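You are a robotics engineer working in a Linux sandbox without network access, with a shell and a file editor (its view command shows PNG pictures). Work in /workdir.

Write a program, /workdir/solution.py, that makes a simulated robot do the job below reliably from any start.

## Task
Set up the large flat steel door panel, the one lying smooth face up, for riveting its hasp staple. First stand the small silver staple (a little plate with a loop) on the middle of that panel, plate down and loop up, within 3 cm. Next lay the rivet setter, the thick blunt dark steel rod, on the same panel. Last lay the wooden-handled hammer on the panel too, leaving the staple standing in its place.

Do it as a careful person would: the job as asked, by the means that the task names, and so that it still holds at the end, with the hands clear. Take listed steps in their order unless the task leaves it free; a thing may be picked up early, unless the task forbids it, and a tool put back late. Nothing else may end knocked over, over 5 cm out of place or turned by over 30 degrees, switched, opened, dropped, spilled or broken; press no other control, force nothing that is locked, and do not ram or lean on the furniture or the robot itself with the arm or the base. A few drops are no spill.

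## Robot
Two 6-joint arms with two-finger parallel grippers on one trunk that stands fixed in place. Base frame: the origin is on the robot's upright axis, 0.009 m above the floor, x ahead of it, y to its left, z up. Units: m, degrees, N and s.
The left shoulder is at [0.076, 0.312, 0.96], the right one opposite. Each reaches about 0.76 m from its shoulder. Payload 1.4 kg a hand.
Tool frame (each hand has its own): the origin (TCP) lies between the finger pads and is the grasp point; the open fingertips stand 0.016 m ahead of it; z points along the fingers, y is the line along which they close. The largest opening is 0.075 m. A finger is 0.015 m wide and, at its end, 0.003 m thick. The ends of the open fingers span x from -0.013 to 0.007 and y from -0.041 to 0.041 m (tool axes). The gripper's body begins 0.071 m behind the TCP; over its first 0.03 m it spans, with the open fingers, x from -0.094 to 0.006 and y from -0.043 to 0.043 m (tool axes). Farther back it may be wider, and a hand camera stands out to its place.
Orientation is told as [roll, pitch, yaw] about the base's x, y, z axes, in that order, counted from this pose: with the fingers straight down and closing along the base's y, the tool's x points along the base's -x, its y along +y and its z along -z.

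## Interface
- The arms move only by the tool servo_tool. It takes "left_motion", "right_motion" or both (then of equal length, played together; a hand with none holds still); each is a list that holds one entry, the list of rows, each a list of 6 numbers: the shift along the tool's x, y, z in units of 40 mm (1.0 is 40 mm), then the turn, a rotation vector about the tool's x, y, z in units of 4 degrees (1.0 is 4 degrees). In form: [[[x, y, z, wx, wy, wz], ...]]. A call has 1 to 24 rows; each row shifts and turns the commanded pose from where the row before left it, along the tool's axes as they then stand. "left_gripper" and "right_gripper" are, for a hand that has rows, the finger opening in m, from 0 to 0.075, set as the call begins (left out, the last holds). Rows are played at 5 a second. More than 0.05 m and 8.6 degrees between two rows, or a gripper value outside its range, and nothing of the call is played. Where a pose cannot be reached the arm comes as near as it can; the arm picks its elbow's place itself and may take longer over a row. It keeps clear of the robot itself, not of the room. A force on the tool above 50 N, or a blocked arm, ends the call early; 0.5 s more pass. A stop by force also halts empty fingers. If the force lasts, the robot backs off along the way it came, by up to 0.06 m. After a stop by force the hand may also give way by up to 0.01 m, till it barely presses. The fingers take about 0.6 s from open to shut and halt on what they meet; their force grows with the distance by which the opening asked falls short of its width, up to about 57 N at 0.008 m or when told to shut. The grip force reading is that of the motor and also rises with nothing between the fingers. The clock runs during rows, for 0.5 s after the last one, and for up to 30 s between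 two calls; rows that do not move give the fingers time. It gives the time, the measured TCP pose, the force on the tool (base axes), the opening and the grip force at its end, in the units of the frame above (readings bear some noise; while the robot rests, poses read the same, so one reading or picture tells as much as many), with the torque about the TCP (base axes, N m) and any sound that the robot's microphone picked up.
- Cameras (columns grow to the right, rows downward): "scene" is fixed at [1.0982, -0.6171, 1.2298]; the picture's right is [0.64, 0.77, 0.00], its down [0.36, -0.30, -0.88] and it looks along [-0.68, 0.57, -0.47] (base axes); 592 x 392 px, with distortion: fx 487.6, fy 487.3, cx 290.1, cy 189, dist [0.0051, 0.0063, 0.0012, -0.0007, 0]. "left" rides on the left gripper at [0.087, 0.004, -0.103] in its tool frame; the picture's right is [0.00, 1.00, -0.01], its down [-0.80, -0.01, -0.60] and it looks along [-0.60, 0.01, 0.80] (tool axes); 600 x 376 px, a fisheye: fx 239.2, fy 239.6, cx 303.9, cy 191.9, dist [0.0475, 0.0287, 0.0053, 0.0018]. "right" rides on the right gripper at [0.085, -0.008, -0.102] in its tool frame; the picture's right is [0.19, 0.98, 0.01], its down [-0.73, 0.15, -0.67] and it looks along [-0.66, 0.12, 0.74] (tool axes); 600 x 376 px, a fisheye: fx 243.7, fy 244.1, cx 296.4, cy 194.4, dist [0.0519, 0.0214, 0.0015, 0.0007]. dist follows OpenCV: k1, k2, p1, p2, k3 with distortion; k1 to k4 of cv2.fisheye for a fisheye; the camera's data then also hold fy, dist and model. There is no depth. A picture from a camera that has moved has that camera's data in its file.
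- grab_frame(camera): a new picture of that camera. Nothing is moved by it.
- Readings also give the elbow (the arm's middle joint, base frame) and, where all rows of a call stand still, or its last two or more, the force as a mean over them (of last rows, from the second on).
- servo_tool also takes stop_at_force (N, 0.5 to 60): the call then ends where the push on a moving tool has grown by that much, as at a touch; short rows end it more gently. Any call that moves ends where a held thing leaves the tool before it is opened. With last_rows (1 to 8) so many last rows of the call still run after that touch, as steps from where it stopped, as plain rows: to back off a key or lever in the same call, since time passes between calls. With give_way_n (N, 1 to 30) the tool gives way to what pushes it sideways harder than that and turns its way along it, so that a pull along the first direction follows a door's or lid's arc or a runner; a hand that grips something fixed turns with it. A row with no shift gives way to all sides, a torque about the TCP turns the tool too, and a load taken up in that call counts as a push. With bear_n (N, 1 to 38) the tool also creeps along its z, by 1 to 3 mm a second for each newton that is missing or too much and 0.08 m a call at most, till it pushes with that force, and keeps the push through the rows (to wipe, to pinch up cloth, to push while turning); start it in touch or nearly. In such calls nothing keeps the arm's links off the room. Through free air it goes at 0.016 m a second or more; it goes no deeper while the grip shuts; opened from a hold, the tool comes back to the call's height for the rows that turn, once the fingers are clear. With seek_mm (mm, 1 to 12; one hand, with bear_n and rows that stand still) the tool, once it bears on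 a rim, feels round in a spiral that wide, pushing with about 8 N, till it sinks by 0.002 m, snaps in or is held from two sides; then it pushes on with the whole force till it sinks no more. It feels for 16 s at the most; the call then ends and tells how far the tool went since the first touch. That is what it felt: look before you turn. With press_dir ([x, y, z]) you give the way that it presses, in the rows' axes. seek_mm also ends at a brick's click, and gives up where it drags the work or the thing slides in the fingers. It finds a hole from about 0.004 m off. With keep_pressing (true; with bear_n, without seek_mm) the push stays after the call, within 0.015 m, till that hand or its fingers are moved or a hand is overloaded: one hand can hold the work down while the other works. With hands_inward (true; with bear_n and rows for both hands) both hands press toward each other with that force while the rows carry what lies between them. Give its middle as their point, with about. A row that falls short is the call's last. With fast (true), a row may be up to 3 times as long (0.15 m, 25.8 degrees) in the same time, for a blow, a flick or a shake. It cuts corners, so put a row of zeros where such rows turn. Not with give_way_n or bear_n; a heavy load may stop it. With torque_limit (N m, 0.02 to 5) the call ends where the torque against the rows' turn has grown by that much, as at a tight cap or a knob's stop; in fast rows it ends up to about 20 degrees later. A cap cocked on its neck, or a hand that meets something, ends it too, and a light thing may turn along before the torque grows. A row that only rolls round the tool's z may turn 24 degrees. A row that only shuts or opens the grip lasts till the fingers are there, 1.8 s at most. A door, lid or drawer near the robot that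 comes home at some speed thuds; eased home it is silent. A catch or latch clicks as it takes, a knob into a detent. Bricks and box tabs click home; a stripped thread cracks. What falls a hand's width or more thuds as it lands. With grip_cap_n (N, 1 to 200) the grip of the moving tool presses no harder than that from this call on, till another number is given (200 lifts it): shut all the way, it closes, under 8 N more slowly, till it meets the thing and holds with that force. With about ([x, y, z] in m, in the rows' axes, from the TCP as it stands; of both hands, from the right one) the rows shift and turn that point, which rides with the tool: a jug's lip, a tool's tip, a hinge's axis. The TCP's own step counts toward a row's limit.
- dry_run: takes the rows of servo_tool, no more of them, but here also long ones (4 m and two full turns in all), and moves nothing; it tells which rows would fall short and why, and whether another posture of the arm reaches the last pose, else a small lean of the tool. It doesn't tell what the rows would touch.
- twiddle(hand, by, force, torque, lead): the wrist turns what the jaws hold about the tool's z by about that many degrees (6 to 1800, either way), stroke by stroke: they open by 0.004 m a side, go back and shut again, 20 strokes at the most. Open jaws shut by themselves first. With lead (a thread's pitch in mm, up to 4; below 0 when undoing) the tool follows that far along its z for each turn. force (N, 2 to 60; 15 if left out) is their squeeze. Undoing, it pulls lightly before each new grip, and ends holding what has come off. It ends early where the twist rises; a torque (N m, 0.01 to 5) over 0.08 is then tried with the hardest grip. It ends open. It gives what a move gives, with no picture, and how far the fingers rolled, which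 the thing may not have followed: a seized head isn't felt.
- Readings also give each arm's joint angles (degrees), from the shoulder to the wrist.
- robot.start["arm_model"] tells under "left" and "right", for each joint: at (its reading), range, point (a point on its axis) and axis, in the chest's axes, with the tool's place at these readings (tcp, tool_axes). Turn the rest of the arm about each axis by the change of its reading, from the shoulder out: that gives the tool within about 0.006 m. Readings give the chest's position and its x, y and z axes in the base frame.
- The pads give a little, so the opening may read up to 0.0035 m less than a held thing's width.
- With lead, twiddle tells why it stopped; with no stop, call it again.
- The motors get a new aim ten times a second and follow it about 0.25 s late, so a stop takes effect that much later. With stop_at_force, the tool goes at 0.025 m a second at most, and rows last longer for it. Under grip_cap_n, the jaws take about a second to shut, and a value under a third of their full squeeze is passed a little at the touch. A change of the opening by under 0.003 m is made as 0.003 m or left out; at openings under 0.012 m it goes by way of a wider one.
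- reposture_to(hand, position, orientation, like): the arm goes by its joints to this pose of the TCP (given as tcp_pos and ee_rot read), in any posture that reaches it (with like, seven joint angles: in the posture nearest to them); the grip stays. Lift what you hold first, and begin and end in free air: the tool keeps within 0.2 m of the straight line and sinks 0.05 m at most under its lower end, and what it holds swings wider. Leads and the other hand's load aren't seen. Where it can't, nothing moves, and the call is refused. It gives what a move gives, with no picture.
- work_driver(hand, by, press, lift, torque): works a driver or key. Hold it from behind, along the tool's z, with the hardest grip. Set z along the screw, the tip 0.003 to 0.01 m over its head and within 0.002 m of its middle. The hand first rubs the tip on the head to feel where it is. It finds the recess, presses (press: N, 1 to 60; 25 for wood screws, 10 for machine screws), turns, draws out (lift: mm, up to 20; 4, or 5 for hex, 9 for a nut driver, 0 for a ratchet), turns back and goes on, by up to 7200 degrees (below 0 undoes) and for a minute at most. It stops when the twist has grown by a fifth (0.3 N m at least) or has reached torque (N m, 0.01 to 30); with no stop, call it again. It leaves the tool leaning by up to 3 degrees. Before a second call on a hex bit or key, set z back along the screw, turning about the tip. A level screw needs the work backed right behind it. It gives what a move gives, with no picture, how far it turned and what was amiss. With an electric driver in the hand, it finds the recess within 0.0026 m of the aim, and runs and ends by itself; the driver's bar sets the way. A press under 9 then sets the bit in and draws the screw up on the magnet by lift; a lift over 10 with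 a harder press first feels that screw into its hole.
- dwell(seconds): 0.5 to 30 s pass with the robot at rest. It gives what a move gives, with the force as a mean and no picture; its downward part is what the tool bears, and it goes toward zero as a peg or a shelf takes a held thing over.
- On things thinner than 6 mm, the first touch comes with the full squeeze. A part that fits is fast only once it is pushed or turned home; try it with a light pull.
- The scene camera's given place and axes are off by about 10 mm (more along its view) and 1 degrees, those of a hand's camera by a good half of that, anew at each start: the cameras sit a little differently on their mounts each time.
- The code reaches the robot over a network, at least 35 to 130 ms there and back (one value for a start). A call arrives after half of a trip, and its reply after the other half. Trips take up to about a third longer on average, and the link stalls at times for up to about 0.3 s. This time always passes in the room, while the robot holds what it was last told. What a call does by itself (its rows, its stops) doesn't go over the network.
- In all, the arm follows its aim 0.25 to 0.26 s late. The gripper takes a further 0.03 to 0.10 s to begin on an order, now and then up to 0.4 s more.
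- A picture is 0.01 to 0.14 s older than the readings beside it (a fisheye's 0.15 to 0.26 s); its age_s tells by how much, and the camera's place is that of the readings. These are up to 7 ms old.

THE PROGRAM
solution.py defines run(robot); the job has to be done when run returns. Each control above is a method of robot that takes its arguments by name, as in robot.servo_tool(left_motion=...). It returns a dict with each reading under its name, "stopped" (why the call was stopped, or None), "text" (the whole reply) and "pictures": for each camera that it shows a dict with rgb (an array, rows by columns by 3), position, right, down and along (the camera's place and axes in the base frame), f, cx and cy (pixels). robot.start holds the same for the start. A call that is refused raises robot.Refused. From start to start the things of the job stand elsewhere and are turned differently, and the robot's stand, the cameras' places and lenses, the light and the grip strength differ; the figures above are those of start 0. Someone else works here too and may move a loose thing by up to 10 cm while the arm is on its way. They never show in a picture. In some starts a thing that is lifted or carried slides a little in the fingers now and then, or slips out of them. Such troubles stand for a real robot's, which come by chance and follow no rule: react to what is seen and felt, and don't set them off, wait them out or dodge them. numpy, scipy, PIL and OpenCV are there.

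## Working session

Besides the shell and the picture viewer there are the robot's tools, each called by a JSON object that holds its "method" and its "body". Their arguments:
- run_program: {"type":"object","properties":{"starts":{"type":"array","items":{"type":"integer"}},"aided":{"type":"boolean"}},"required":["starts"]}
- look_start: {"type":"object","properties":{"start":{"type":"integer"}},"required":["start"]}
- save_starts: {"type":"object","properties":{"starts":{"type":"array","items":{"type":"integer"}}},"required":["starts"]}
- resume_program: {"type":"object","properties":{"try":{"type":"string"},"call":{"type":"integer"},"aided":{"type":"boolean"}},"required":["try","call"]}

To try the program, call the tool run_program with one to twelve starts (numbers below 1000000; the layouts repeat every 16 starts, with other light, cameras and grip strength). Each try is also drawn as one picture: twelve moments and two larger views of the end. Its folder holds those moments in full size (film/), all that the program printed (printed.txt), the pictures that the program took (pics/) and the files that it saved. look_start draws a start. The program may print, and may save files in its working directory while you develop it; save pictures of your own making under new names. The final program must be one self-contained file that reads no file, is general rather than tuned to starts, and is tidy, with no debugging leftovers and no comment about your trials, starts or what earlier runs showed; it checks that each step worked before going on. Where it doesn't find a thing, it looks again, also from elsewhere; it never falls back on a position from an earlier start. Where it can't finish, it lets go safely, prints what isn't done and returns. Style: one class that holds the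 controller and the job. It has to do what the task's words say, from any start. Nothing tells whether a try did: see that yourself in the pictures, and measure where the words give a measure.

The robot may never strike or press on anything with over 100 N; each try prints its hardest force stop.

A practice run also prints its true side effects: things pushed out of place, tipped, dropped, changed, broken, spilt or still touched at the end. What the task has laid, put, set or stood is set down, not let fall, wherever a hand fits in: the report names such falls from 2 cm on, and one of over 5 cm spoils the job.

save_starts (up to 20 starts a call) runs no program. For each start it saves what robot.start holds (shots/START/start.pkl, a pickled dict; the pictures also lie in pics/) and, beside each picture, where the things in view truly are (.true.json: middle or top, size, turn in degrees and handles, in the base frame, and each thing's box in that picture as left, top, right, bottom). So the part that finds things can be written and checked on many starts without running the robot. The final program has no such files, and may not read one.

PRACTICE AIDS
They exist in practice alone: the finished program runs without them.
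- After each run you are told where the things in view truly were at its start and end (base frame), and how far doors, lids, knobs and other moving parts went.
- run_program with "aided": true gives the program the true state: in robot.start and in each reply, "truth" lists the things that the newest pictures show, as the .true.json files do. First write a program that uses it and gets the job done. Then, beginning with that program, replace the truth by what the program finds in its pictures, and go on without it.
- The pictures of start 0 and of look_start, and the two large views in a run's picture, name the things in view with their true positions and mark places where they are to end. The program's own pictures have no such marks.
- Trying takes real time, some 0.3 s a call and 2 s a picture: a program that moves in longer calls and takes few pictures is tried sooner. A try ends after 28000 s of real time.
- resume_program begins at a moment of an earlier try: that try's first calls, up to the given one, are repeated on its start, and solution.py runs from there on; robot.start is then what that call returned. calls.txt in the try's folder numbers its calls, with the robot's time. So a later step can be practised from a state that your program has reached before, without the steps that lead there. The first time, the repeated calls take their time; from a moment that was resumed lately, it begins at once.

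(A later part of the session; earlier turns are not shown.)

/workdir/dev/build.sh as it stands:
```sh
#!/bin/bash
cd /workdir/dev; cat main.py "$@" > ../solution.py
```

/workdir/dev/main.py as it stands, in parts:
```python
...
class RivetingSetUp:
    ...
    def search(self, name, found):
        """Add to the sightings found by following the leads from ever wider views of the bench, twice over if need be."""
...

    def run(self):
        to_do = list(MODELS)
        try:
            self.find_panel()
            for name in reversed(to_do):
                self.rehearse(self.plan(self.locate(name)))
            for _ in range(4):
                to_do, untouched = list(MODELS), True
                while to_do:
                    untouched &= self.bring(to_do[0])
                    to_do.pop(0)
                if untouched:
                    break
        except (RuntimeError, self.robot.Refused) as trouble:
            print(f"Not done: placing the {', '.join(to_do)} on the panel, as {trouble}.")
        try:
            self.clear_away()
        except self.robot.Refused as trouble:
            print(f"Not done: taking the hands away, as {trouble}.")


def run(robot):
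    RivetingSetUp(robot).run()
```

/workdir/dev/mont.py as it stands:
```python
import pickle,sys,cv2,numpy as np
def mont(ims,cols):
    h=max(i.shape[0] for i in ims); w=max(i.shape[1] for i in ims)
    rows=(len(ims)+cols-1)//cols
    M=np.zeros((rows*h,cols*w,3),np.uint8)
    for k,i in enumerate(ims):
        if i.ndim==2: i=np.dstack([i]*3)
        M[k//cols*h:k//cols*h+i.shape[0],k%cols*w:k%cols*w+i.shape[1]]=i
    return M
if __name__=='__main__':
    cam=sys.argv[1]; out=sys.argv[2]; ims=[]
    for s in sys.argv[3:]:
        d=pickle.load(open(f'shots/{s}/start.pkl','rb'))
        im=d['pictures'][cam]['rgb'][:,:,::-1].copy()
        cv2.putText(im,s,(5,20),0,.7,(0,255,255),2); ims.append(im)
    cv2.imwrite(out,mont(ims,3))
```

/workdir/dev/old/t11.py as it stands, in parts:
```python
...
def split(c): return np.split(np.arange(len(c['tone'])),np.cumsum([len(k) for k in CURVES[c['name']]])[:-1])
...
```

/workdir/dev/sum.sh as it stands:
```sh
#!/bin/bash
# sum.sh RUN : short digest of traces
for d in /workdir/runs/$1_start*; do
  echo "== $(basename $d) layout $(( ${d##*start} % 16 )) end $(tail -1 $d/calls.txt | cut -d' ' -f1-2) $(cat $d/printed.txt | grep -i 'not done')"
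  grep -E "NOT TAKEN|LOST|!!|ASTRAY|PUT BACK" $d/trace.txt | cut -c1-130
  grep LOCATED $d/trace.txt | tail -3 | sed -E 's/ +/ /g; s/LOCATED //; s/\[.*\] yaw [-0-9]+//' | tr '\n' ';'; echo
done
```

```bash
cd /workdir
python3 - <<'E'
import glob,re
n=0;runs=0;tot=0
for f in sorted(glob.glob('/workdir/runs/*/trace.txt')):
    cur=None;ev=[];legs=0
    for l in open(f):
        m=re.search(r'PLAN (\w+)',l)
        if m: cur=m[1]
        if ' TAKEN' in l: legs=0
        if ' bear ' in l: legs+=1
        if 'LOST' in l: ev.append(f'{cur[:2]}{legs}')
    tot+=1
    if ev: print(f.split('/')[3],ev,end=' | ')
print(tot)
E
cat dev/exp3.py
```

```text
class Dropper(Traced):
    def __init__(s,robot):
        super().__init__(robot); s.rng=np.random.default_rng(int(abs(robot.start['pictures']['left']['f'])*1000)+SEED); s.drops={'setter':1,'hammer':1}
    def carry(s,thing,plan):
        if s.drops.get(thing.name,0)>0:
            s.drops[thing.name]-=1
            hand=plan.hand; lifted=raised(plan.grasp,plan.rise); over=raised(plan.release,thing.origin[2]+plan.rise-s.panel[2])
            m=s.rng.uniform(*{'setter':(-.026,.0),'hammer':(-.06,.01)}[thing.name])
            s.load[hand]=thing.model.weight*s.panel[4]**3
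            ways=np.linspace(lifted,over,200); w=next((w for w in ways if panel_margin(s.panel,w[:3]+yaw_axes(w[5]-lifted[5])@(thing.origin-plan.grasp[:3]))>m),ways[-1])
            for way in np.linspace(lifted,w,int(apart(w,lifted)/.035)+2):
                if not s.bear(hand,thing,way,.08): return False
            s.say('DROP',thing.name,'margin %.3f'%m)
            s.load[hand]=0; s.play({hand:s.aim[hand]},rest=3,grip=.05); s.state['stopped']='dropped'
            return False
        return super().carry(thing,plan)
Traced0=Traced; Traced=Dropper; SEED=0
def _run(s):
    s.find_panel()
    for n in ('setter','hammer'):
        try: s.bring(n)
        except RuntimeError as e: print(e); s.say('FAILED',e)
    s.clear_away()
Dropper.run=_runTraceback (most recent call last):
  File "<stdin>", line 10, in <module>
TypeError: 'NoneType' object is not subscriptable
```

```bash
cd /workdir; python3 - <<'E'
import glob,re
n=0;runs=0;tot=0
for f in sorted(glob.glob('/workdir/runs/*/trace.txt')):
    cur='??';ev=[];legs=0
    for l in open(f):
        m=re.search(r'PLAN (\w+)',l)
        if m: cur=m[1]
        if ' TAKEN' in l: legs=0
        if ' bear ' in l: legs+=1
        if 'LOST' in l: ev.append(f'{cur[:2]}{legs}')
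    tot+=1
    if ev: print(f.split('/')[3],*ev,end=' | ')
print(tot)
E
cat dev/tracer.py
```

```text
010_start201 ??0 ??0 | 010_start203 ??0 ??0 | 011_start200 se4 ha0 | 012_start213 ha0 | 018_start12 se0 | 020_start228 se0 | 020_start230 se0 se0 ha0 | 020_start233 se0 | 023_start238 ha0 ha2 | 023_start246 se0 | 025_start250 se8 | 025_start253 se1 ha1 | 025_start255 ha0 | 026_start257 se0 se0 | 026_start259 ha2 | 026_start264 se0 | 026_start266 se0 se0 | 86


import pickle, time, traceback
class Traced(RivetingSetUp):
    def __init__(s,robot):
        super().__init__(robot); s.log=[]; s.out=[]; s.tag='P'; s.t0=time.process_time()
    def say(s,*a): s.out.append('%6.1f '%s.state['t']+' '.join(str(x) for x in a))
    def th(s,t): return None if t is None else '%s %s yaw %.0f%s L %.2f'%(t.name,np.round(t.origin,3),t.yaw,' tilt %.0f roll %.0f'%(t.tilt,t.roll) if t.tilt or t.roll else '',t.likeness)
    def note(s,tag,hand,pose):
        s.say('     ',tag,'off',np.round((s.pose(hand)-pose)*[1e3,1e3,1e3,1,1,1],1),'lag',np.round((s.reading(hand)-s.aim[hand])[:3]*1e3,1),'w',s.opening(hand),'load %.1f'%s.load[hand],'F %.0f'%np.linalg.norm(s.state[hand+'_wrist_force']))
    def shot(s,hand):
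        r=super().shot(hand); s.log.append(dict(tag=s.tag,cam=hand,pic=dict(r[1]),pose=r[2],opening=r[3])); return r
    def look(s,hand):
        v=super().look(hand); s.log[-1].update(placed=(v.place,v.axes,s.panel.copy()),mount=s.mount[hand]); v.index=len(s.log)-1
        s.say('   look',v.index,hand,s.tag,'gain %.0f'%v.gain,'ASTRAY'*bool(v.astray),'panel',np.round(s.panel,3)); return v
    def play(s,aims,**k):
        ok=super().play(aims,**k)
        if not ok: s.say('!!',s.state['stopped'],[l for l in s.state['text'].split('\n') if 'reach' in l])
        if s.tag=='down': s.note('step',list(aims)[0],s.end)
        return ok
    def find_panel(s):
        s.tag='P'; super().find_panel(); s.say('panel',np.round(s.panel,3),'shots',len(s.log),s.mount)
    def survey(s,*a): s.tag='S'; return super().survey(*a)
    def sightings(s,name,view,*a):
        r=super().sightings(name,view,*a); s.log[view.index].setdefault('things',[]).extend((t.name,t.origin.copy(),t.axes,t.likeness) for t in r[:1])
        s.say('    seen',view.index,' | '.join(s.th(t) for t in r[:2])); return r
    def leads(s,name,views):
        r=super().leads(name,views); s.say('  leads',' | '.join(s.th(t) for t in r)); return r
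    def look_for(s,name,point,height,turn):
        s.tag='%s_%s%d'%(name[:2],'close' if height==CLOSE else 'high',turn); return super().look_for(name,point,height,turn)
    def locate(s,name):
        t=super().locate(name); s.say('LOCATED',s.th(t),'IN PLACE' if s.in_place(t) else '', 'mid %.3f margin %.3f'%(apart(t.origin,panel_middle(s.panel)),panel_margin(s.panel,bulk(t,s.panel)[:,:3]).min())); return t
    def plan(s,thing,*a):
        p=super().plan(thing,*a); s.say('PLAN',thing.name,p.hand,'cost %.1f rise %.3f'%(p.cost,p.rise),np.round(p.grasp,3),np.round(p.release,3),'gap %.3f'%s.hand_gap(p.hand,p.grasp,thing.model.opening,thing)); return p
    def rehearse(s,p): s.tag='rehearse'; return super().rehearse(p)
    def shift_of(s,thing,view):
        r=super().shift_of(thing,view); f=fit_thing(thing,view,s.panel,.012); s.log[view.index]['things']=[(f.name,f.origin,f.axes,f.likeness)]
        s.say('    shift',None if r is None else np.round(r*1e3,1),'shows',s.shows(view,thing),'steep %.2f'%steepness(view,thing.origin),s.th(f)); return r
    def take(s,thing,plan,doubt):
        s.tag=thing.name[:2]+'_hover'; r=super().take(thing,plan,doubt); s.note('TAKEN' if r else 'NOT TAKEN',plan.hand,plan.grasp); return r
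    def settle(s,hand,pose,within):
        r=super().settle(hand,pose,within)
        s.note('settled%d'%(within*1000),hand,pose)
        return r
    def bear(s,hand,thing,pose,speed):
        r=super().bear(hand,thing,pose,speed); s.note('bear' if r else 'LOST',hand,pose); return r
    def touch_down(s,hand,pose):
        s.tag='down'; s.end=pose; super().touch_down(hand,pose); s.tag=''
def run(robot):
    np.set_printoptions(suppress=True,linewidth=200,precision=4)
    j=Traced(robot)
    try: j.run()
    except Exception: j.out.append(traceback.format_exc()); raise
    finally:
        j.say('END cpu %.0f'%(time.process_time()-j.t0),'pictures',len(j.log))
        pickle.dump(j.log,open('log.pkl','wb')); open('trace.txt','w').write('\n'.join(j.out)+'\n')
```

```bash
cd /workdir/dev; python3 - <<'E'
s=open('main.py').read()
old='''                if untouched:
                    break
        except (RuntimeError, self.robot.Refused) as trouble:
'''
new='''                if untouched:
                    break
            else:
                print("Not done: leaving all three things in their places at once, as they keep getting out of place.")
        except Exception as trouble:
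'''
assert s.count(old)==1
s=s.replace(old,new)
old='''    def run(self):
        to_do'''
new='''    def run(self):
        """Find everything, place the things in their order, and go round again until a whole round finds them all in place."""
        to_do'''
assert s.count(old)==1
s=s.replace(old,new)
open('main.py','w').write(s)
E
cp main.py old/main_v7.py; awk 'length>130{c++} length>140{d++} END{print c,d}' main.py; python3 -m pyflakes main.py 2>&1 | head; ./build.sh tracer.py
```

```text
4 
python3.13: No module named pyflakes
```

{"method": "run_program", "body": {"starts": [271,272,273,274,275,276,277,278,279,280,281,282]}}

```text
start 271: the program ran to its end; ended at 213 s after 141 calls; force stops 0; side effects: none; picture: runs/029_start271/film.png
truly, at the start (base frame, m): hasp staple middle [0.387, 0.4, 0.816], turned -115.0 degrees; steel cabinet door panel middle [0.548, 0.001, 0.822], turned -86.0 degrees; rivet snap middle [0.563, 0.359, 0.82], turned -86.0 degrees; ball-pein hammer middle [0.522, -0.442, 0.818], turned 19.0 degrees; punched disc middle [0.638, 0.315, 0.805], turned -94.0 degrees; punched disc middle [0.608, 0.408, 0.805], turned -70.0 degrees; punched disc middle [0.646, 0.346, 0.805], turned -12.0 degrees
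truly, at the end (base frame, m): hasp staple middle [0.563, 0.007, 0.849], turned -121.0 degrees; steel cabinet door panel middle [0.548, 0.001, 0.822], turned -86.0 degrees; rivet snap middle [0.552, 0.182, 0.853], turned -90.0 degrees; ball-pein hammer middle [0.525, -0.09, 0.851], turned -41.0 degrees; old punched disc middle [0.533, 0.384, 0.805], turned -84.0 degrees; old punched disc middle [0.542, 0.385, 0.805], turned -105.0 degrees; old punched disc middle [0.56, 0.4, 0.805], turned 19.0 degrees; punched disc middle [0.557, 0.33, 0.805], turned 30.0 degrees; old punched disc middle [0.57, 0.411, 0.805], turned -38.0 degrees; old punched disc middle [0.593, 0.448, 0.805], turned -17.0 degrees; old punched disc middle [0.594, 0.389, 0.805], turned -5.0 degrees; old punched disc middle [0.597, 0.404, 0.805], turned -49.0 degrees; punched disc middle [0.598, 0.429, 0.805], turned -55.0 degrees; punched disc middle [0.599, 0.418, 0.805], turned -43.0 degrees; old punched disc middle [0.602, 0.44, 0.805], turned -44.0 degrees; punched disc middle [0.599, 0.463, 0.805], turned -47.0 degrees
truly, parts that move: hinge leaf turns from 0 (shut) to -180 (open) degrees: 0 at the start, 0 to 0 on the way, 0 at the end; hinge leaf turns from 0 (shut) to -180 (open) degrees: -58.2 at the start, -58.2 to -58.2 on the way, -58.2 at the end; hinge leaf turns from 0 (shut) to -180 (open) degrees: 0 at the start, 0 to 0 on the way, 0 at the end; hinge leaf turns from 0 (shut) to -180 (open) degrees: 0 at the start, 0 to 0 on the way, 0 at the end; hinge leaf turns from 0 (shut) to -180 (open) degrees: 0 at the start, 0 to 0 on the way, 0 at the end; hinge leaf turns from 0 (shut) to -180 (open) degrees: -87.3 at the start, -87.3 to -87.3 on the way, -87.3 at the end; hinge leaf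 turns from 0 (shut) to -180 (open) degrees: -17.4 at the start, -17.4 to -17.4 on the way, -17.4 at the end; hinge leaf turns from 0 (shut) to -180 (open) degrees: 0 at the start, 0 to 0 on the way, 0 at the end

start 272: the program ran to its end; ended at 235 s after 163 calls; force stops 0; side effects: none; picture: runs/029_start272/film.png
truly, at the start (base frame, m): hasp staple middle [0.474, 0.322, 0.723], turned -60.0 degrees; steel cabinet door panel middle [0.539, 0.013, 0.728], turned -90.0 degrees; rivet snap middle [0.577, 0.332, 0.727], turned -90.0 degrees; ball-pein hammer middle [0.475, -0.412, 0.724], turned 4.0 degrees; old punched disc middle [0.613, 0.282, 0.714], turned -25.0 degrees
truly, at the end (base frame, m): hasp staple middle [0.546, 0.014, 0.753], turned -120.0 degrees; steel cabinet door panel middle [0.539, 0.013, 0.728], turned -90.0 degrees; rivet snap middle [0.553, 0.155, 0.756], turned -95.0 degrees; ball-pein hammer middle [0.528, -0.089, 0.754], turned -29.0 degrees; old punched disc middle [0.542, 0.364, 0.714], turned -11.0 degrees; black hinge middle [0.516, -0.57, 0.721], turned -50.0 degrees; old punched disc middle [0.549, 0.32, 0.714], turned -57.0 degrees; hinge leaf middle [0.534, -0.555, 0.719], turned to 0.0 degrees (shut 0.0, open -180.0); black hinge middle [0.536, -0.556, 0.717], turned -139.0 degrees; black hinge middle [0.552, -0.547, 0.717], turned -137.0 degrees; black hinge middle [0.564, -0.533, 0.719], turned -148.0 degrees; black hinge middle [0.535, -0.597, 0.72], turned -33.0 degrees; old punched disc middle [0.588, 0.378, 0.714], turned -137.0 degrees; hinge leaf middle [0.538, -0.593, 0.714], turned to -53.9 degrees (shut 0.0, open -180.0); hinge leaf middle [0.578, -0.537, 0.723], turned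 to -87.0 degrees (shut 0.0, open -180.0); black hinge middle [0.574, -0.531, 0.714], turned -150.0 degrees
truly, parts that move: hinge leaf turns from 0 (shut) to -180 (open) degrees: 0 at the start, 0 to 0 on the way, 0 at the end; hinge leaf turns from 0 (shut) to -180 (open) degrees: 0 at the start, 0 to 0 on the way, 0 at the end; hinge leaf turns from 0 (shut) to -180 (open) degrees: -87 at the start, -87 to -87 on the way, -87 at the end; hinge leaf turns from 0 (shut) to -180 (open) degrees: -58.5 at the start, -58.5 to -58.5 on the way, -58.5 at the end; hinge leaf turns from 0 (shut) to -180 (open) degrees: 0 at the start, 0 to 0 on the way, 0 at the end; hinge leaf turns from 0 (shut) to -180 (open) degrees: 0 at the start, 0 to 0 on the way, 0 at the end; hinge leaf turns from 0 (shut) to -180 (open) degrees: -16.6 at the start, -16.6 to -16.6 on the way, -16.6 at the end; hinge leaf turns from 0 (shut) to -180 (open) degrees: 0 at the start, 0 to 0 on the way, 0 at the end

start 273: the program ran to its end; ended at 206 s after 139 calls; force stops 0; side effects: none; picture: runs/029_start273/film.png
truly, at the start (base frame, m): hasp staple middle [0.395, 0.29, 0.758], turned -41.0 degrees; steel cabinet door panel middle [0.539, 0.014, 0.763], turned -86.0 degrees; rivet snap middle [0.555, 0.342, 0.762], turned -86.0 degrees; ball-pein hammer middle [0.513, -0.389, 0.76], turned 75.0 degrees
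truly, at the end (base frame, m): hasp staple middle [0.544, 0.013, 0.788], turned -121.0 degrees; steel cabinet door panel middle [0.539, 0.014, 0.763], turned -86.0 degrees; rivet snap middle [0.554, 0.18, 0.792], turned -91.0 degrees; ball-pein hammer middle [0.535, -0.128, 0.79], turned 34.0 degrees; old punched disc middle [0.534, 0.378, 0.748], turned -30.0 degrees; punched disc middle [0.545, 0.376, 0.748], turned -74.0 degrees; old punched disc middle [0.538, 0.345, 0.748], turned -37.0 degrees; punched disc middle [0.56, 0.388, 0.748], turned -91.0 degrees; punched disc middle [0.57, 0.377, 0.748], turned -34.0 degrees; old punched disc middle [0.552, 0.303, 0.748], turned 14.0 degrees; old punched disc middle [0.583, 0.422, 0.748], turned -17.0 degrees; punched disc middle [0.587, 0.405, 0.748], turned -55.0 degrees; old punched disc middle [0.586, 0.382, 0.748], turned -49.0 degrees; punched disc middle [0.589, 0.435, 0.748], turned -48.0 degrees; punched disc middle [0.588, 0.395, 0.748], turned -44.0 degrees; old punched disc middle [0.589, 0.452, 0.748], turned -48.0 degrees
truly, parts that move: left drawer slides from 0 (shut) to 313 (open) mm: 0 at the start, 0 to 0 on the way, 0 at the end; hinge leaf turns from 0 (shut) to -180 (open) degrees: 0 at the start, 0 to 0 on the way, 0 at the end; hinge leaf turns from 0 (shut) to -180 (open) degrees: -58.5 at the start, -58.5 to -58.5 on the way, -58.5 at the end; hinge leaf turns from 0 (shut) to -180 (open) degrees: 0 at the start, 0 to 0 on the way, 0 at the end; hinge leaf turns from 0 (shut) to -180 (open) degrees: -87.3 at the start, -87.3 to -87.3 on the way, -87.3 at the end; hinge leaf turns from 0 (shut) to -180 (open) degrees: 0 at the start, 0 to 0 on the way, 0 at the end; hinge leaf turns from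 0 (shut) to -180 (open) degrees: 0 at the start, 0 to 0 on the way, 0 at the end; hinge leaf turns from 0 (shut) to -180 (open) degrees: -16.2 at the start, -16.2 to -16.2 on the way, -16.2 at the end

start 274: the program ran to its end; ended at 228 s after 151 calls; force stops 0; side effects: none; picture: runs/029_start274/film.png
truly, at the start (base frame, m): hasp staple middle [0.462, 0.46, 0.758], turned 67.0 degrees; steel cabinet door panel middle [0.501, 0.069, 0.763], turned -86.0 degrees; rivet snap middle [0.516, 0.399, 0.762], turned -86.0 degrees; ball-pein hammer middle [0.446, -0.291, 0.759], turned -15.0 degrees; small tin middle [0.356, 0.834, 0.776], turned -86.0 degrees; punched disc middle [0.546, 0.426, 0.748], turned -16.0 degrees; old punched disc middle [0.557, 0.379, 0.748], turned -18.0 degrees; steel backing bar middle [0.564, 0.644, 0.76], turned -86.0 degrees
truly, at the end (base frame, m): hasp staple middle [0.502, 0.072, 0.788], turned 63.0 degrees; steel cabinet door panel middle [0.501, 0.069, 0.763], turned -86.0 degrees; rivet snap middle [0.526, 0.236, 0.792], turned -92.0 degrees; ball-pein hammer middle [0.502, -0.039, 0.79], turned -27.0 degrees; old punched disc middle [0.5, 0.39, 0.748], turned 3.0 degrees; punched disc middle [0.5, 0.378, 0.748], turned 50.0 degrees; punched disc middle [0.514, 0.371, 0.748], turned -54.0 degrees; punched disc middle [0.526, 0.418, 0.748], turned -119.0 degrees; old punched disc middle [0.527, 0.448, 0.748], turned -53.0 degrees; black hinge middle [0.522, -0.532, 0.756], turned -47.0 degrees; old punched disc middle [0.532, 0.354, 0.748], turned 23.0 degrees; punched disc middle [0.539, 0.374, 0.748], turned -88.0 degrees; hinge leaf middle [0.529, -0.526, 0.752], turned to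 -58.8 degrees (shut 0.0, open -180.0); punched disc middle [0.546, 0.426, 0.748], turned -16.0 degrees; old punched disc middle [0.546, 0.439, 0.748], turned -49.0 degrees; hinge leaf middle [0.54, -0.515, 0.756], turned to 0.0 degrees (shut 0.0, open -180.0)
truly, parts that move: hinge leaf turns from 0 (shut) to -180 (open) degrees: 0 at the start, 0 to 0 on the way, 0 at the end; hinge leaf turns from 0 (shut) to -180 (open) degrees: 0 at the start, 0 to 0 on the way, 0 at the end; hinge leaf turns from 0 (shut) to -180 (open) degrees: -58.8 at the start, -58.8 to -58.8 on the way, -58.8 at the end; hinge leaf turns from 0 (shut) to -180 (open) degrees: -86.8 at the start, -86.8 to -86.8 on the way, -86.8 at the end; hinge leaf turns from 0 (shut) to -180 (open) degrees: 0 at the start, 0 to 0 on the way, 0 at the end; hinge leaf turns from 0 (shut) to -180 (open) degrees: 0 at the start, 0 to 0 on the way, 0 at the end; hinge leaf turns from 0 (shut) to -180 (open) degrees: -14.4 at the start, -14.4 to -14.2 on the way, -14.2 at the end; hinge leaf turns from 0 (shut) to -180 (open) degrees: -17.1 at the start, -17.1 to -17.1 on the way, -17.1 at the end

start 275: the program ran to its end; ended at 220 s after 143 calls; force stops 0; side effects: none; picture: runs/029_start275/film.png
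truly, at the start (base frame, m): hasp staple middle [0.321, 0.468, 0.766], turned -63.0 degrees; steel cabinet door panel middle [0.485, 0.043, 0.771], turned -86.0 degrees; rivet snap middle [0.503, 0.378, 0.77], turned -86.0 degrees; ball-pein hammer middle [0.425, -0.335, 0.767], turned -8.0 degrees; old punched disc middle [0.55, 0.403, 0.756], turned -48.0 degrees; punched disc middle [0.55, 0.413, 0.756], turned -76.0 degrees; old punched disc middle [0.589, 0.354, 0.756], turned 174.0 degrees; punched disc middle [0.537, 0.433, 0.756], turned -44.0 degrees; punched disc middle [0.545, 0.424, 0.756], turned -71.0 degrees; old punched disc middle [0.561, 0.403, 0.756], turned -22.0 degrees; old punched disc middle [0.57, 0.394, 0.756], turned -70.0 degrees; punched disc middle [0.536, 0.443, 0.756], turned -56.0 degrees; punched disc middle [0.603, 0.341, 0.756], turned -92.0 degrees; old punched disc middle [0.553, 0.43, 0.756], turned -10.0 degrees; punched disc middle [0.567, 0.415, 0.756], turned 165.0 degrees; punched disc middle [0.583, 0.399, 0.756], turned -10.0 degrees
truly, at the end (base frame, m): hasp staple middle [0.488, 0.044, 0.797], turned -120.0 degrees; steel cabinet door panel middle [0.485, 0.043, 0.771], turned -86.0 degrees; rivet snap middle [0.511, 0.214, 0.801], turned -90.0 degrees; ball-pein hammer middle [0.484, -0.059, 0.799], turned -27.0 degrees; old punched disc middle [0.49, 0.361, 0.756], turned 33.0 degrees; punched disc middle [0.515, 0.418, 0.756], turned -77.0 degrees; punched disc middle [0.514, 0.359, 0.756], turned -64.0 degrees; old punched disc middle [0.507, 0.331, 0.756], turned -47.0 degrees; old punched disc middle [0.532, 0.406, 0.756], turned -6.0 degrees; old punched disc middle [0.531, 0.461, 0.756], turned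 -17.0 degrees; old punched disc middle [0.535, 0.42, 0.756], turned -50.0 degrees; old punched disc middle [0.524, 0.345, 0.756], turned -84.0 degrees; punched disc middle [0.537, 0.433, 0.756], turned -44.0 degrees; punched disc middle [0.536, 0.443, 0.756], turned -56.0 degrees; black hinge middle [0.503, -0.569, 0.764], turned -47.0 degrees; old punched disc middle [0.539, 0.453, 0.756], turned -45.0 degrees
truly, parts that move: hinge leaf turns from 0 (shut) to -180 (open) degrees: 0 at the start, 0 to 0 on the way, 0 at the end; hinge leaf turns from 0 (shut) to -180 (open) degrees: -87.1 at the start, -87.1 to -87.1 on the way, -87.1 at the end; hinge leaf turns from 0 (shut) to -180 (open) degrees: 0 at the start, 0 to 0 on the way, 0 at the end; hinge leaf turns from 0 (shut) to -180 (open) degrees: -17.1 at the start, -17.1 to -17.1 on the way, -17.1 at the end; hinge leaf turns from 0 (shut) to -180 (open) degrees: 0 at the start, 0 to 0 on the way, 0 at the end; hinge leaf turns from 0 (shut) to -180 (open) degrees: 0 at the start, 0 to 0 on the way, 0 at the end; hinge leaf turns from 0 (shut) to -180 (open) degrees: 0 at the start, 0 to 0 on the way, 0 at the end; hinge leaf turns from 0 (shut) to -180 (open) degrees: 0 at the start, 0 to 0 on the way, 0 at the end

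start 276: the program ran to its end; ended at 207 s after 135 calls; force stops 0; side effects: none; picture: runs/029_start276/film.png
truly, at the start (base frame, m): hasp staple middle [0.352, 0.37, 0.751], turned -35.0 degrees; steel cabinet door panel middle [0.495, 0.003, 0.756], turned -83.0 degrees; rivet snap middle [0.494, 0.331, 0.755], turned -83.0 degrees; ball-pein hammer middle [0.452, -0.324, 0.753], turned -7.0 degrees
truly, at the end (base frame, m): hasp staple middle [0.494, 0.006, 0.782], turned -122.0 degrees; steel cabinet door panel middle [0.495, 0.003, 0.756], turned -83.0 degrees; rivet snap middle [0.51, 0.165, 0.786], turned -88.0 degrees; ball-pein hammer middle [0.491, -0.096, 0.783], turned -22.0 degrees; old punched disc middle [0.475, 0.364, 0.742], turned -70.0 degrees; punched disc middle [0.484, 0.38, 0.742], turned -23.0 degrees; old punched disc middle [0.496, 0.411, 0.742], turned -40.0 degrees; old punched disc middle [0.462, 0.309, 0.742], turned -62.0 degrees; old punched disc middle [0.517, 0.413, 0.742], turned -14.0 degrees; old punched disc middle [0.522, 0.443, 0.742], turned 135.0 degrees; punched disc middle [0.523, 0.427, 0.742], turned -45.0 degrees; punched disc middle [0.523, 0.396, 0.742], turned -52.0 degrees; old punched disc middle [0.526, 0.406, 0.742], turned -42.0 degrees; punched disc middle [0.524, 0.386, 0.742], turned -41.0 degrees; old punched disc middle [0.523, 0.373, 0.742], turned -46.0 degrees; punched disc middle [0.53, 0.437, 0.742], turned 5.0 degrees
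truly, parts that move: left drawer slides from 0 (shut) to 313 (open) mm: 37.4 at the start, 37.4 to 37.4 on the way, 37.4 at the end; hinge leaf turns from 0 (shut) to -180 (open) degrees: 0 at the start, 0 to 0 on the way, 0 at the end; hinge leaf turns from 0 (shut) to -180 (open) degrees: 0 at the start, 0 to 0 on the way, 0 at the end; hinge leaf turns from 0 (shut) to -180 (open) degrees: -58.8 at the start, -58.8 to -58.8 on the way, -58.8 at the end; hinge leaf turns from 0 (shut) to -180 (open) degrees: 0 at the start, 0 to 0 on the way, 0 at the end; hinge leaf turns from 0 (shut) to -180 (open) degrees: -86.9 at the start, -86.9 to -86.9 on the way, -86.9 at the end; hinge leaf turns from 0 (shut) to -180 (open) degrees: 0 at the start, 0 to 0 on the way, 0 at the end; hinge leaf turns from 0 (shut) to -180 (open) degrees: -18.3 at the start, -18.3 to -18.3 on the way, -18.3 at the end

start 277: the program ran to its end; ended at 228 s after 146 calls; force stops 0; side effects: none; picture: runs/029_start277/film.png
truly, at the start (base frame, m): hasp staple middle [0.514, 0.408, 0.809], turned 96.0 degrees; steel cabinet door panel middle [0.532, -0.075, 0.814], turned -102.0 degrees; rivet snap middle [0.604, 0.307, 0.813], turned -91.0 degrees; ball-pein hammer middle [0.477, -0.495, 0.81], turned 17.0 degrees; small tin middle [0.471, 0.792, 0.829], turned -91.0 degrees
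truly, at the end (base frame, m): hasp staple middle [0.539, -0.079, 0.842], turned 52.0 degrees; steel cabinet door panel middle [0.532, -0.075, 0.814], turned -102.0 degrees; rivet snap middle [0.56, 0.1, 0.846], turned -92.0 degrees; ball-pein hammer middle [0.487, -0.22, 0.844], turned 18.0 degrees; punched disc middle [0.597, 0.368, 0.798], turned 25.0 degrees; old punched disc middle [0.622, 0.327, 0.798], turned 44.0 degrees; old punched disc middle [0.6, 0.261, 0.798], turned -96.0 degrees; old punched disc middle [0.641, 0.393, 0.798], turned -22.0 degrees; black hinge middle [0.529, -0.697, 0.807], turned -51.0 degrees; hinge leaf middle [0.55, -0.681, 0.806], turned to 0.0 degrees (shut 0.0, open -180.0); hinge leaf middle [0.537, -0.691, 0.802], turned to -58.8 degrees (shut 0.0, open -180.0); punched disc middle [0.644, 0.374, 0.798], turned -60.0 degrees; old punched disc middle [0.637, 0.334, 0.798], turned -10.0 degrees; old punched disc middle [0.641, 0.349, 0.798], turned -54.0 degrees; punched disc middle [0.649, 0.407, 0.798], turned -52.0 degrees; punched disc middle [0.644, 0.363, 0.798], turned -48.0 degrees
truly, parts that move: hinge leaf turns from 0 (shut) to -180 (open) degrees: 0 at the start, 0 to 0 on the way, 0 at the end; hinge leaf turns from 0 (shut) to -180 (open) degrees: 0 at the start, 0 to 0 on the way, 0 at the end; hinge leaf turns from 0 (shut) to -180 (open) degrees: -58.8 at the start, -58.8 to -58.8 on the way, -58.8 at the end; hinge leaf turns from 0 (shut) to -180 (open) degrees: 0 at the start, 0 to 0 on the way, 0 at the end; hinge leaf turns from 0 (shut) to -180 (open) degrees: -13.9 at the start, -13.9 to -13.9 on the way, -13.9 at the end; hinge leaf turns from 0 (shut) to -180 (open) degrees: -86.9 at the start,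 -86.9 to -86.9 on the way, -86.9 at the end; hinge leaf turns from 0 (shut) to -180 (open) degrees: 0 at the start, 0 to 0 on the way, 0 at the end; hinge leaf turns from 0 (shut) to -180 (open) degrees: -18.9 at the start, -18.9 to -18.9 on the way, -18.9 at the end

start 278: the program ran to its end; ended at 253 s after 155 calls; force stops 0; side effects: none; picture: runs/029_start278/film.png
truly, at the start (base frame, m): hasp staple middle [0.492, 0.263, 0.837], turned 174.0 degrees; steel cabinet door panel middle [0.652, -0.042, 0.843], turned -85.0 degrees; rivet snap middle [0.665, 0.319, 0.841], turned -85.0 degrees; ball-pein hammer middle [0.598, -0.436, 0.839], turned 11.0 degrees; old punched disc middle [0.644, 0.339, 0.826], turned -55.0 degrees; old punched disc middle [0.647, 0.368, 0.826], turned 55.0 degrees; tape measure middle [0.526, 0.275, 0.638], turned -85.0 degrees; old punched disc middle [0.675, 0.343, 0.826], turned -34.0 degrees; old punched disc middle [0.68, 0.371, 0.826], turned -23.0 degrees; old punched disc middle [0.699, 0.364, 0.826], turned -49.0 degrees; punched disc middle [0.706, 0.354, 0.826], turned -4.0 degrees; punched disc middle [0.701, 0.379, 0.826], turned -43.0 degrees; punched disc middle [0.7, 0.39, 0.826], turned -55.0 degrees; old punched disc middle [0.713, 0.285, 0.826], turned 100.0 degrees; old punched disc middle [0.695, 0.409, 0.826], turned -16.0 degrees; punched disc middle [0.71, 0.369, 0.826], turned 110.0 degrees
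truly, at the end (base frame, m): hasp staple middle [0.669, -0.041, 0.871], turned 59.0 degrees; steel cabinet door panel middle [0.652, -0.042, 0.843], turned -85.0 degrees; rivet snap middle [0.64, 0.14, 0.875], turned -90.0 degrees; ball-pein hammer middle [0.546, -0.079, 0.873], turned 79.0 degrees; old punched disc middle [0.647, 0.368, 0.826], turned 55.0 degrees; old punched disc middle [0.644, 0.339, 0.826], turned -55.0 degrees; old punched disc middle [0.675, 0.343, 0.826], turned -34.0 degrees; old punched disc middle [0.68, 0.371, 0.826], turned -23.0 degrees; old punched disc middle [0.671, 0.297, 0.826], turned -118.0 degrees; old punched disc middle [0.695, 0.409, 0.826], turned -16.0 degrees
truly, parts that move: hinge leaf turns from 0 (shut) to -180 (open) degrees: -86 at the start, -86 to -86 on the way, -86 at the end; hinge leaf turns from 0 (shut) to -180 (open) degrees: 0 at the start, 0 to 0 on the way, 0 at the end; hinge leaf turns from 0 (shut) to -180 (open) degrees: 0 at the start, 0 to 0 on the way, 0 at the end; hinge leaf turns from 0 (shut) to -180 (open) degrees: 0 at the start, 0 to 0 on the way, 0 at the end; hinge leaf turns from 0 (shut) to -180 (open) degrees: 0 at the start, 0 to 0 on the way, 0 at the end; hinge leaf turns from 0 (shut) to -180 (open) degrees: -57.9 at the start, -57.9 to -57.9 on the way, -57.9 at the end; hinge leaf turns from 0 (shut) to -180 (open) degrees: -18.5 at the start, -18.5 to -18.5 on the way, -18.5 at the end; hinge leaf turns from 0 (shut) to -180 (open) degrees: 0 at the start, 0 to 0 on the way, 0 at the end

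start 279: the program ran to its end; ended at 208 s after 132 calls; force stops 0; side effects: none; picture: runs/029_start279/film.png
truly, at the start (base frame, m): hasp staple middle [0.417, 0.459, 0.771], turned -25.0 degrees; steel cabinet door panel middle [0.528, 0.038, 0.777], turned -84.0 degrees; rivet snap middle [0.531, 0.375, 0.775], turned -84.0 degrees; ball-pein hammer middle [0.385, -0.328, 0.77], turned 7.0 degrees
truly, at the end (base frame, m): hasp staple middle [0.53, 0.046, 0.802], turned -117.0 degrees; steel cabinet door panel middle [0.528, 0.038, 0.777], turned -84.0 degrees; rivet snap middle [0.549, 0.21, 0.806], turned -89.0 degrees; ball-pein hammer middle [0.454, -0.022, 0.804], turned -69.0 degrees; old punched disc middle [0.511, 0.353, 0.761], turned 39.0 degrees; punched disc middle [0.539, 0.436, 0.761], turned 32.0 degrees; old punched disc middle [0.536, 0.377, 0.761], turned -68.0 degrees; old punched disc middle [0.538, 0.34, 0.761], turned -2.0 degrees; old punched disc middle [0.555, 0.459, 0.761], turned -15.0 degrees; old punched disc middle [0.561, 0.418, 0.761], turned -47.0 degrees; punched disc middle [0.561, 0.441, 0.761], turned -53.0 degrees; punched disc middle [0.562, 0.431, 0.761], turned -41.0 degrees; punched disc middle [0.561, 0.473, 0.761], turned -45.0 degrees; old punched disc middle [0.564, 0.452, 0.761], turned -42.0 degrees; old punched disc middle [0.561, 0.49, 0.761], turned -46.0 degrees; old punched disc middle [0.569, 0.392, 0.761], turned -4.0 degrees
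truly, parts that move: left drawer slides from 0 (shut) to 321 (open) mm: 0 at the start, 0 to 0 on the way, 0 at the end; hinge leaf turns from 0 (shut) to -180 (open) degrees: 0 at the start, 0 to 0 on the way, 0 at the end; hinge leaf turns from 0 (shut) to -180 (open) degrees: 0 at the start, 0 to 0 on the way, 0 at the end; hinge leaf turns from 0 (shut) to -180 (open) degrees: -58.7 at the start, -58.7 to -58.7 on the way, -58.7 at the end; hinge leaf turns from 0 (shut) to -180 (open) degrees: -87 at the start, -87 to -87 on the way, -87 at the end; hinge leaf turns from 0 (shut) to -180 (open) degrees: 0 at the start, 0 to 0 on the way, 0 at the end; hinge leaf turns from 0 (shut) to -180 (open) degrees: -14.1 at the start, -14.1 to -14.1 on the way, -14.1 at the end; front bolt guide slides from 28 (shut) to 83 (open) mm: 40.2 at the start, 28.2 to 81.7 on the way, 81.7 at the end

start 280: the program ran to its end; ended at 224 s after 143 calls; force stops 0; side effects: none; picture: runs/029_start280/film.png
truly, at the start (base frame, m): hasp staple middle [0.443, 0.355, 0.863], turned 149.0 degrees; steel cabinet door panel middle [0.486, -0.08, 0.869], turned -98.0 degrees; rivet snap middle [0.597, 0.267, 0.867], turned -97.0 degrees; ball-pein hammer middle [0.391, -0.533, 0.865], turned 12.0 degrees; small tin middle [0.515, 0.785, 0.884], turned -97.0 degrees; black hinge middle [0.465, -0.732, 0.859], turned -153.0 degrees; hinge leaf middle [0.466, -0.734, 0.856], turned to 0.0 degrees (shut 0.0, open -180.0); black hinge middle [0.477, -0.731, 0.853], turned -156.0 degrees; black hinge middle [0.537, -0.712, 0.855], turned -153.0 degrees; hinge leaf middle [0.538, -0.714, 0.853], turned to 0.0 degrees (shut 0.0, open -180.0); hinge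 leaf middle [0.517, -0.725, 0.858], turned to 0.0 degrees (shut 0.0, open -180.0); hinge leaf middle [0.447, -0.746, 0.859], turned to 0.0 degrees (shut 0.0, open -180.0); hinge leaf middle [0.48, -0.738, 0.864], turned to -86.8 degrees (shut 0.0, open -180.0); black hinge middle [0.52, -0.726, 0.856], turned -119.0 degrees; black hinge middle [0.449, -0.748, 0.856], turned -145.0 degrees; hinge leaf middle [0.428, -0.754, 0.859], turned to 0.0 degrees (shut 0.0, open -180.0)
truly, at the end (base frame, m): hasp staple middle [0.49, -0.081, 0.898], turned 49.0 degrees; steel cabinet door panel middle [0.486, -0.08, 0.869], turned -98.0 degrees; rivet snap middle [0.559, 0.098, 0.902], turned -103.0 degrees; ball-pein hammer middle [0.451, -0.231, 0.9], turned 20.0 degrees; old punched disc middle [0.586, 0.292, 0.852], turned -90.0 degrees; punched disc middle [0.607, 0.295, 0.852], turned 0.0 degrees; old punched disc middle [0.625, 0.332, 0.852], turned -81.0 degrees; punched disc middle [0.585, 0.236, 0.852], turned 5.0 degrees; black hinge middle [0.465, -0.732, 0.859], turned -153.0 degrees; hinge leaf middle [0.428, -0.754, 0.859], turned to 0.0 degrees (shut 0.0, open -180.0); hinge leaf middle [0.466, -0.734, 0.856], turned to 0.0 degrees (shut 0.0, open -180.0); hinge leaf middle [0.447, -0.746, 0.859], turned to 0.0 degrees (shut 0.0, open -180.0); black hinge middle [0.429, -0.755, 0.856], turned -147.0 degrees; old punched disc middle [0.631, 0.313, 0.852], turned -90.0 degrees; hinge leaf middle [0.413, -0.763, 0.856], turned to -58.3 degrees (shut 0.0, open -180.0); black hinge middle [0.449, -0.748, 0.856], turned -145.0 degrees
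truly, parts that move: hinge leaf turns from 0 (shut) to -180 (open) degrees: 0 at the start, 0 to 0 on the way, 0 at the end; hinge leaf turns from 0 (shut) to -180 (open) degrees: 0 at the start, 0 to 0 on the way, 0 at the end; hinge leaf turns from 0 (shut) to -180 (open) degrees: 0 at the start, 0 to 0 on the way, 0 at the end; hinge leaf turns from 0 (shut) to -180 (open) degrees: 0 at the start, 0 to 0 on the way, 0 at the end; hinge leaf turns from 0 (shut) to -180 (open) degrees: -86.8 at the start, -86.8 to -86.8 on the way, -86.8 at the end; hinge leaf turns from 0 (shut) to -180 (open) degrees: 0 at the start, 0 to 0 on the way, 0 at the end; hinge leaf turns from 0 (shut) to -180 (open) degrees: 0 at the start, 0 to 0 on the way, 0 at the end; hinge leaf turns from 0 (shut) to -180 (open) degrees: -58.3 at the start, -58.3 to -58.3 on the way, -58.3 at the end

start 281: the program ran to its end; ended at 274 s after 178 calls; force stops 0; side effects: none; picture: runs/029_start281/film.png
truly, at the start (base frame, m): hasp staple middle [0.472, 0.289, 0.828], turned 124.0 degrees; steel cabinet door panel middle [0.483, -0.075, 0.834], turned -97.0 degrees; rivet snap middle [0.568, 0.276, 0.832], turned -97.0 degrees; ball-pein hammer middle [0.36, -0.445, 0.83], turned -22.0 degrees; small tin middle [0.488, 0.778, 0.848], turned -97.0 degrees
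truly, at the end (base frame, m): hasp staple middle [0.485, -0.072, 0.862], turned 50.0 degrees; steel cabinet door panel middle [0.483, -0.075, 0.834], turned -97.0 degrees; rivet snap middle [0.526, 0.103, 0.866], turned -94.0 degrees; ball-pein hammer middle [0.448, -0.183, 0.864], turned -37.0 degrees; punched disc middle [0.554, 0.318, 0.818], turned 36.0 degrees; black hinge middle [0.439, -0.691, 0.824], turned -153.0 degrees; old punched disc middle [0.561, 0.288, 0.818], turned -76.0 degrees; hinge leaf middle [0.403, -0.712, 0.824], turned to 0.0 degrees (shut 0.0, open -180.0); hinge leaf middle [0.422, -0.704, 0.824], turned to 0.0 degrees (shut 0.0, open -180.0); punched disc middle [0.573, 0.305, 0.818], turned -46.0 degrees; black hinge middle [0.405, -0.714, 0.822], turned -147.0 degrees; black hinge middle [0.381, -0.726, 0.826], turned -58.0 degrees; black hinge middle [0.424, -0.706, 0.822], turned -145.0 degrees; hinge leaf middle [0.389, -0.721, 0.822], turned to -58.2 degrees (shut 0.0, open -180.0); black hinge middle [0.451, -0.691, 0.818], turned -157.0 degrees; hinge leaf middle [0.454, -0.697, 0.828], turned to -87.2 degrees (shut 0.0, open -180.0)
truly, parts that move: hinge leaf turns from 0 (shut) to -180 (open) degrees: 0 at the start, 0 to 0 on the way, 0 at the end; hinge leaf turns from 0 (shut) to -180 (open) degrees: -87.2 at the start, -87.2 to -87.2 on the way, -87.2 at the end; hinge leaf turns from 0 (shut) to -180 (open) degrees: 0 at the start, 0 to 0 on the way, 0 at the end; hinge leaf turns from 0 (shut) to -180 (open) degrees: 0 at the start, 0 to 0 on the way, 0 at the end; hinge leaf turns from 0 (shut) to -180 (open) degrees: 0 at the start, 0 to 0 on the way, 0 at the end; hinge leaf turns from 0 (shut) to -180 (open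) degrees: -19.5 at the start, -19.5 to -19.5 on the way, -19.5 at the end; hinge leaf turns from 0 (shut) to -180 (open) degrees: 0 at the start, 0 to 0 on the way, 0 at the end; hinge leaf turns from 0 (shut) to -180 (open) degrees: 0 at the start, 0 to 0 on the way, 0 at the end

start 282: the program ran to its end; ended at 212 s after 139 calls; force stops 0; side effects: none; picture: runs/029_start282/film.png
truly, at the start (base frame, m): hasp staple middle [0.434, 0.3, 0.844], turned -72.0 degrees; steel cabinet door panel middle [0.551, 0.007, 0.85], turned 4.0 degrees; rivet snap middle [0.541, 0.351, 0.849], turned -86.0 degrees; ball-pein hammer middle [0.455, -0.435, 0.846], turned 6.0 degrees; punched disc middle [0.582, 0.321, 0.834], turned -6.0 degrees; old punched disc middle [0.565, 0.379, 0.834], turned 49.0 degrees; punched disc middle [0.581, 0.384, 0.834], turned -112.0 degrees; old punched disc middle [0.576, 0.396, 0.834], turned -50.0 degrees; old punched disc middle [0.592, 0.378, 0.834], turned -48.0 degrees; punched disc middle [0.578, 0.411, 0.834], turned -44.0 degrees; old punched disc middle [0.613, 0.31, 0.834], turned -47.0 degrees; punched disc middle [0.587, 0.401, 0.834], turned -71.0 degrees; punched disc middle [0.593, 0.39, 0.834], turned -76.0 degrees; punched disc middle [0.578, 0.422, 0.834], turned -56.0 degrees; old punched disc middle [0.605, 0.379, 0.834], turned -22.0 degrees; old punched disc middle [0.572, 0.441, 0.834], turned -17.0 degrees
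truly, at the end (base frame, m): hasp staple middle [0.55, 0.013, 0.878], turned -120.0 degrees; steel cabinet door panel middle [0.551, 0.007, 0.85], turned 4.0 degrees; rivet snap middle [0.427, 0.09, 0.883], turned -91.0 degrees; ball-pein hammer middle [0.499, -0.086, 0.88], turned 4.0 degrees; old punched disc middle [0.539, 0.373, 0.834], turned -39.0 degrees; punched disc middle [0.532, 0.319, 0.834], turned -29.0 degrees; old punched disc middle [0.565, 0.379, 0.834], turned 49.0 degrees; old punched disc middle [0.547, 0.296, 0.834], turned -31.0 degrees; old punched disc middle [0.572, 0.441, 0.834], turned -17.0 degrees; old punched disc middle [0.573, 0.381, 0.834], turned -6.0 degrees; old punched disc middle [0.576, 0.396, 0.834], turned -50.0 degrees; punched disc middle [0.578, 0.422, 0.834], turned -56.0 degrees; punched disc middle [0.578, 0.411, 0.834], turned -44.0 degrees; old punched disc middle [0.581, 0.433, 0.834], turned -45.0 degrees; punched disc middle [0.579, 0.456, 0.834], turned -48.0 degrees; punched disc middle [0.581, 0.384, 0.834], turned -112.0 degrees
truly, parts that move: hinge leaf turns from 0 (shut) to -180 (open) degrees: 0 at the start, 0 to 0 on the way, 0 at the end; hinge leaf turns from 0 (shut) to -180 (open) degrees: -86.8 at the start, -86.8 to -86.8 on the way, -86.8 at the end; hinge leaf turns from 0 (shut) to -180 (open) degrees: -14.5 at the start, -14.5 to -14.5 on the way, -14.5 at the end; hinge leaf turns from 0 (shut) to -180 (open) degrees: 0 at the start, 0 to 0 on the way, 0 at the end; hinge leaf turns from 0 (shut) to -180 (open) degrees: -17.9 at the start, -17.9 to -17.9 on the way, -17.9 at the end; hinge leaf turns from 0 (shut) to -180 (open) degrees: 0 at the start, 0 to 0 on the way, 0 at the end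; hinge leaf turns from 0 (shut) to -180 (open) degrees: 0 at the start, 0 to 0 on the way, 0 at the end; hinge leaf turns from 0 (shut) to -180 (open) degrees: 0 at the start, 0 to 0 on the way, 0 at the end
```

```bash
cd /workdir; dev/sum.sh 029
```

```text
== 029_start271 layout 15 end 141 213.1 
 198.5 staple  L 0.50 IN PLACE mid 0.009 margin 0.140; 201.3 setter  L 0.67 IN PLACE mid 0.179 margin 0.074; 208.8 hammer  L 0.57 IN PLACE mid 0.197 margin 0.042;
== 029_start272 layout 0 end 163 234.7 
  70.9       NOT TAKEN off [ 0.5  0.   0.   0.   0.  -0.1] lag [ 0.  -0.1  0.2] w 0.0 load 0.0 F 2
 219.6 staple  L 0.88 IN PLACE mid 0.000 margin 0.127; 222.1 setter  L 0.65 IN PLACE mid 0.139 margin 0.084; 230.1 hammer  L 0.53 IN PLACE mid 0.184 margin 0.030;
== 029_start273 layout 1 end 139 205.6 
 190.8 staple  L 0.88 IN PLACE mid 0.002 margin 0.132; 193.3 setter  L 0.68 IN PLACE mid 0.164 margin 0.068; 201.1 hammer  L 0.54 IN PLACE mid 0.119 margin 0.025;
== 029_start274 layout 2 end 151 228.2 
 158.8 !! stopped in row 2 (right hand): the held thing left the tool; the commanded pose is now the measured one []
 158.8       LOST off [26.9  1.5 24.9  2.7 -6.1 -1.8] lag [0. 0. 0.] w 0.0 load 5.8 F 2
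 213.3 staple  L 0.85 IN PLACE mid 0.005 margin 0.135; 216.0 setter  L 0.77 IN PLACE mid 0.167 margin 0.066; 223.6 hammer  L 0.61 IN PLACE mid 0.198 margin 0.034;
== 029_start275 layout 3 end 143 220.3 
  64.5       NOT TAKEN off [-0.1 -1.4 42.8  0.1  0.4  0.1] lag [-0.2 -1.1 -1.4] w 0.0259 load 0.0 F 2
 205.0 staple  L 0.89 IN PLACE mid 0.003 margin 0.135; 207.8 setter  L 0.70 IN PLACE mid 0.170 margin 0.067; 215.6 hammer  L 0.58 IN PLACE mid 0.192 margin 0.036;
== 029_start276 layout 4 end 135 206.8 
 185.9 staple  L 0.58 IN PLACE mid 0.008 margin 0.132; 194.5 setter  L 0.71 IN PLACE mid 0.158 margin 0.072; 202.2 hammer  L 0.55 IN PLACE mid 0.180 margin 0.033;
== 029_start277 layout 5 end 146 228.4 
 208.4 staple  L 0.72 IN PLACE mid 0.006 margin 0.141; 216.4 setter  L 0.69 IN PLACE mid 0.177 margin 0.080; 224.2 hammer  L 0.48 IN PLACE mid 0.128 margin 0.031;
== 029_start278 layout 6 end 155 253.1 
 238.3 staple  L 0.52 IN PLACE mid 0.012 margin 0.132; 246.4 setter  L 0.61 IN PLACE mid 0.182 margin 0.074; 248.4 hammer  L 0.56 IN PLACE mid 0.134 margin 0.024;
== 029_start279 layout 7 end 132 207.6 
 193.5 staple  L 0.85 IN PLACE mid 0.008 margin 0.136; 196.0 setter  L 0.64 IN PLACE mid 0.168 margin 0.069; 203.3 hammer  L 0.62 IN PLACE mid 0.183 margin 0.045;
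== 029_start280 layout 8 end 143 223.6 
 204.7 staple  L 0.69 IN PLACE mid 0.003 margin 0.150; 212.3 setter  L 0.58 IN PLACE mid 0.189 margin 0.078; 219.5 hammer  L 0.51 IN PLACE mid 0.138 margin 0.033;
== 029_start281 layout 9 end 178 273.8 
 121.6 !! stopped in row 7 (left hand): the held thing left the tool; the commanded pose is now the measured one []
 121.6       LOST off [ 4.  -0.5  2.7  0.5 -0.9 -0.2] lag [0. 0. 0.] w 0.0 load 3.8 F 1
 184.2 !! stopped in row 7 (right hand): the held thing left the tool; the commanded pose is now the measured one []
 184.2       LOST off [17.7 -8.4  9.2 -1.  -4.8  0.5] lag [0. 0. 0.] w 0.0 load 3.9 F 1
 204.7 !! stopped in row 6 (right hand): the held thing left the tool; the commanded pose is now the measured one []
 204.7       LOST off [15.2 -7.   4.9 -0.6 -4.3  0.5] lag [0. 0. 0.] w 0.0 load 4.6 F 1
 254.9 staple  L 0.59 IN PLACE mid 0.005 margin 0.147; 262.8 setter  L 0.57 IN PLACE mid 0.181 margin 0.081; 269.9 hammer  L 0.65 IN PLACE mid 0.202 margin 0.031;
== 029_start282 layout 10 end 139 212.5 
 197.8 staple  L 0.83 IN PLACE mid 0.002 margin 0.142; 200.2 setter  L 0.63 IN PLACE mid 0.145 margin 0.067; 207.9 hammer  L 0.40 IN PLACE mid 0.115 margin 0.042;
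```

```bash
cd /workdir; l(){ grep "$2" runs/$1/trace.txt | tail -1 | awk '{print $3}'; }; python3 dev/show.py 029_start271 $(l 029_start271 st_close) 029_start278 $(l 029_start278 st_close) $(l 029_start278 ha_close) 029_start282 $(l 029_start282 ha_close)
```

```text
(no output)
```

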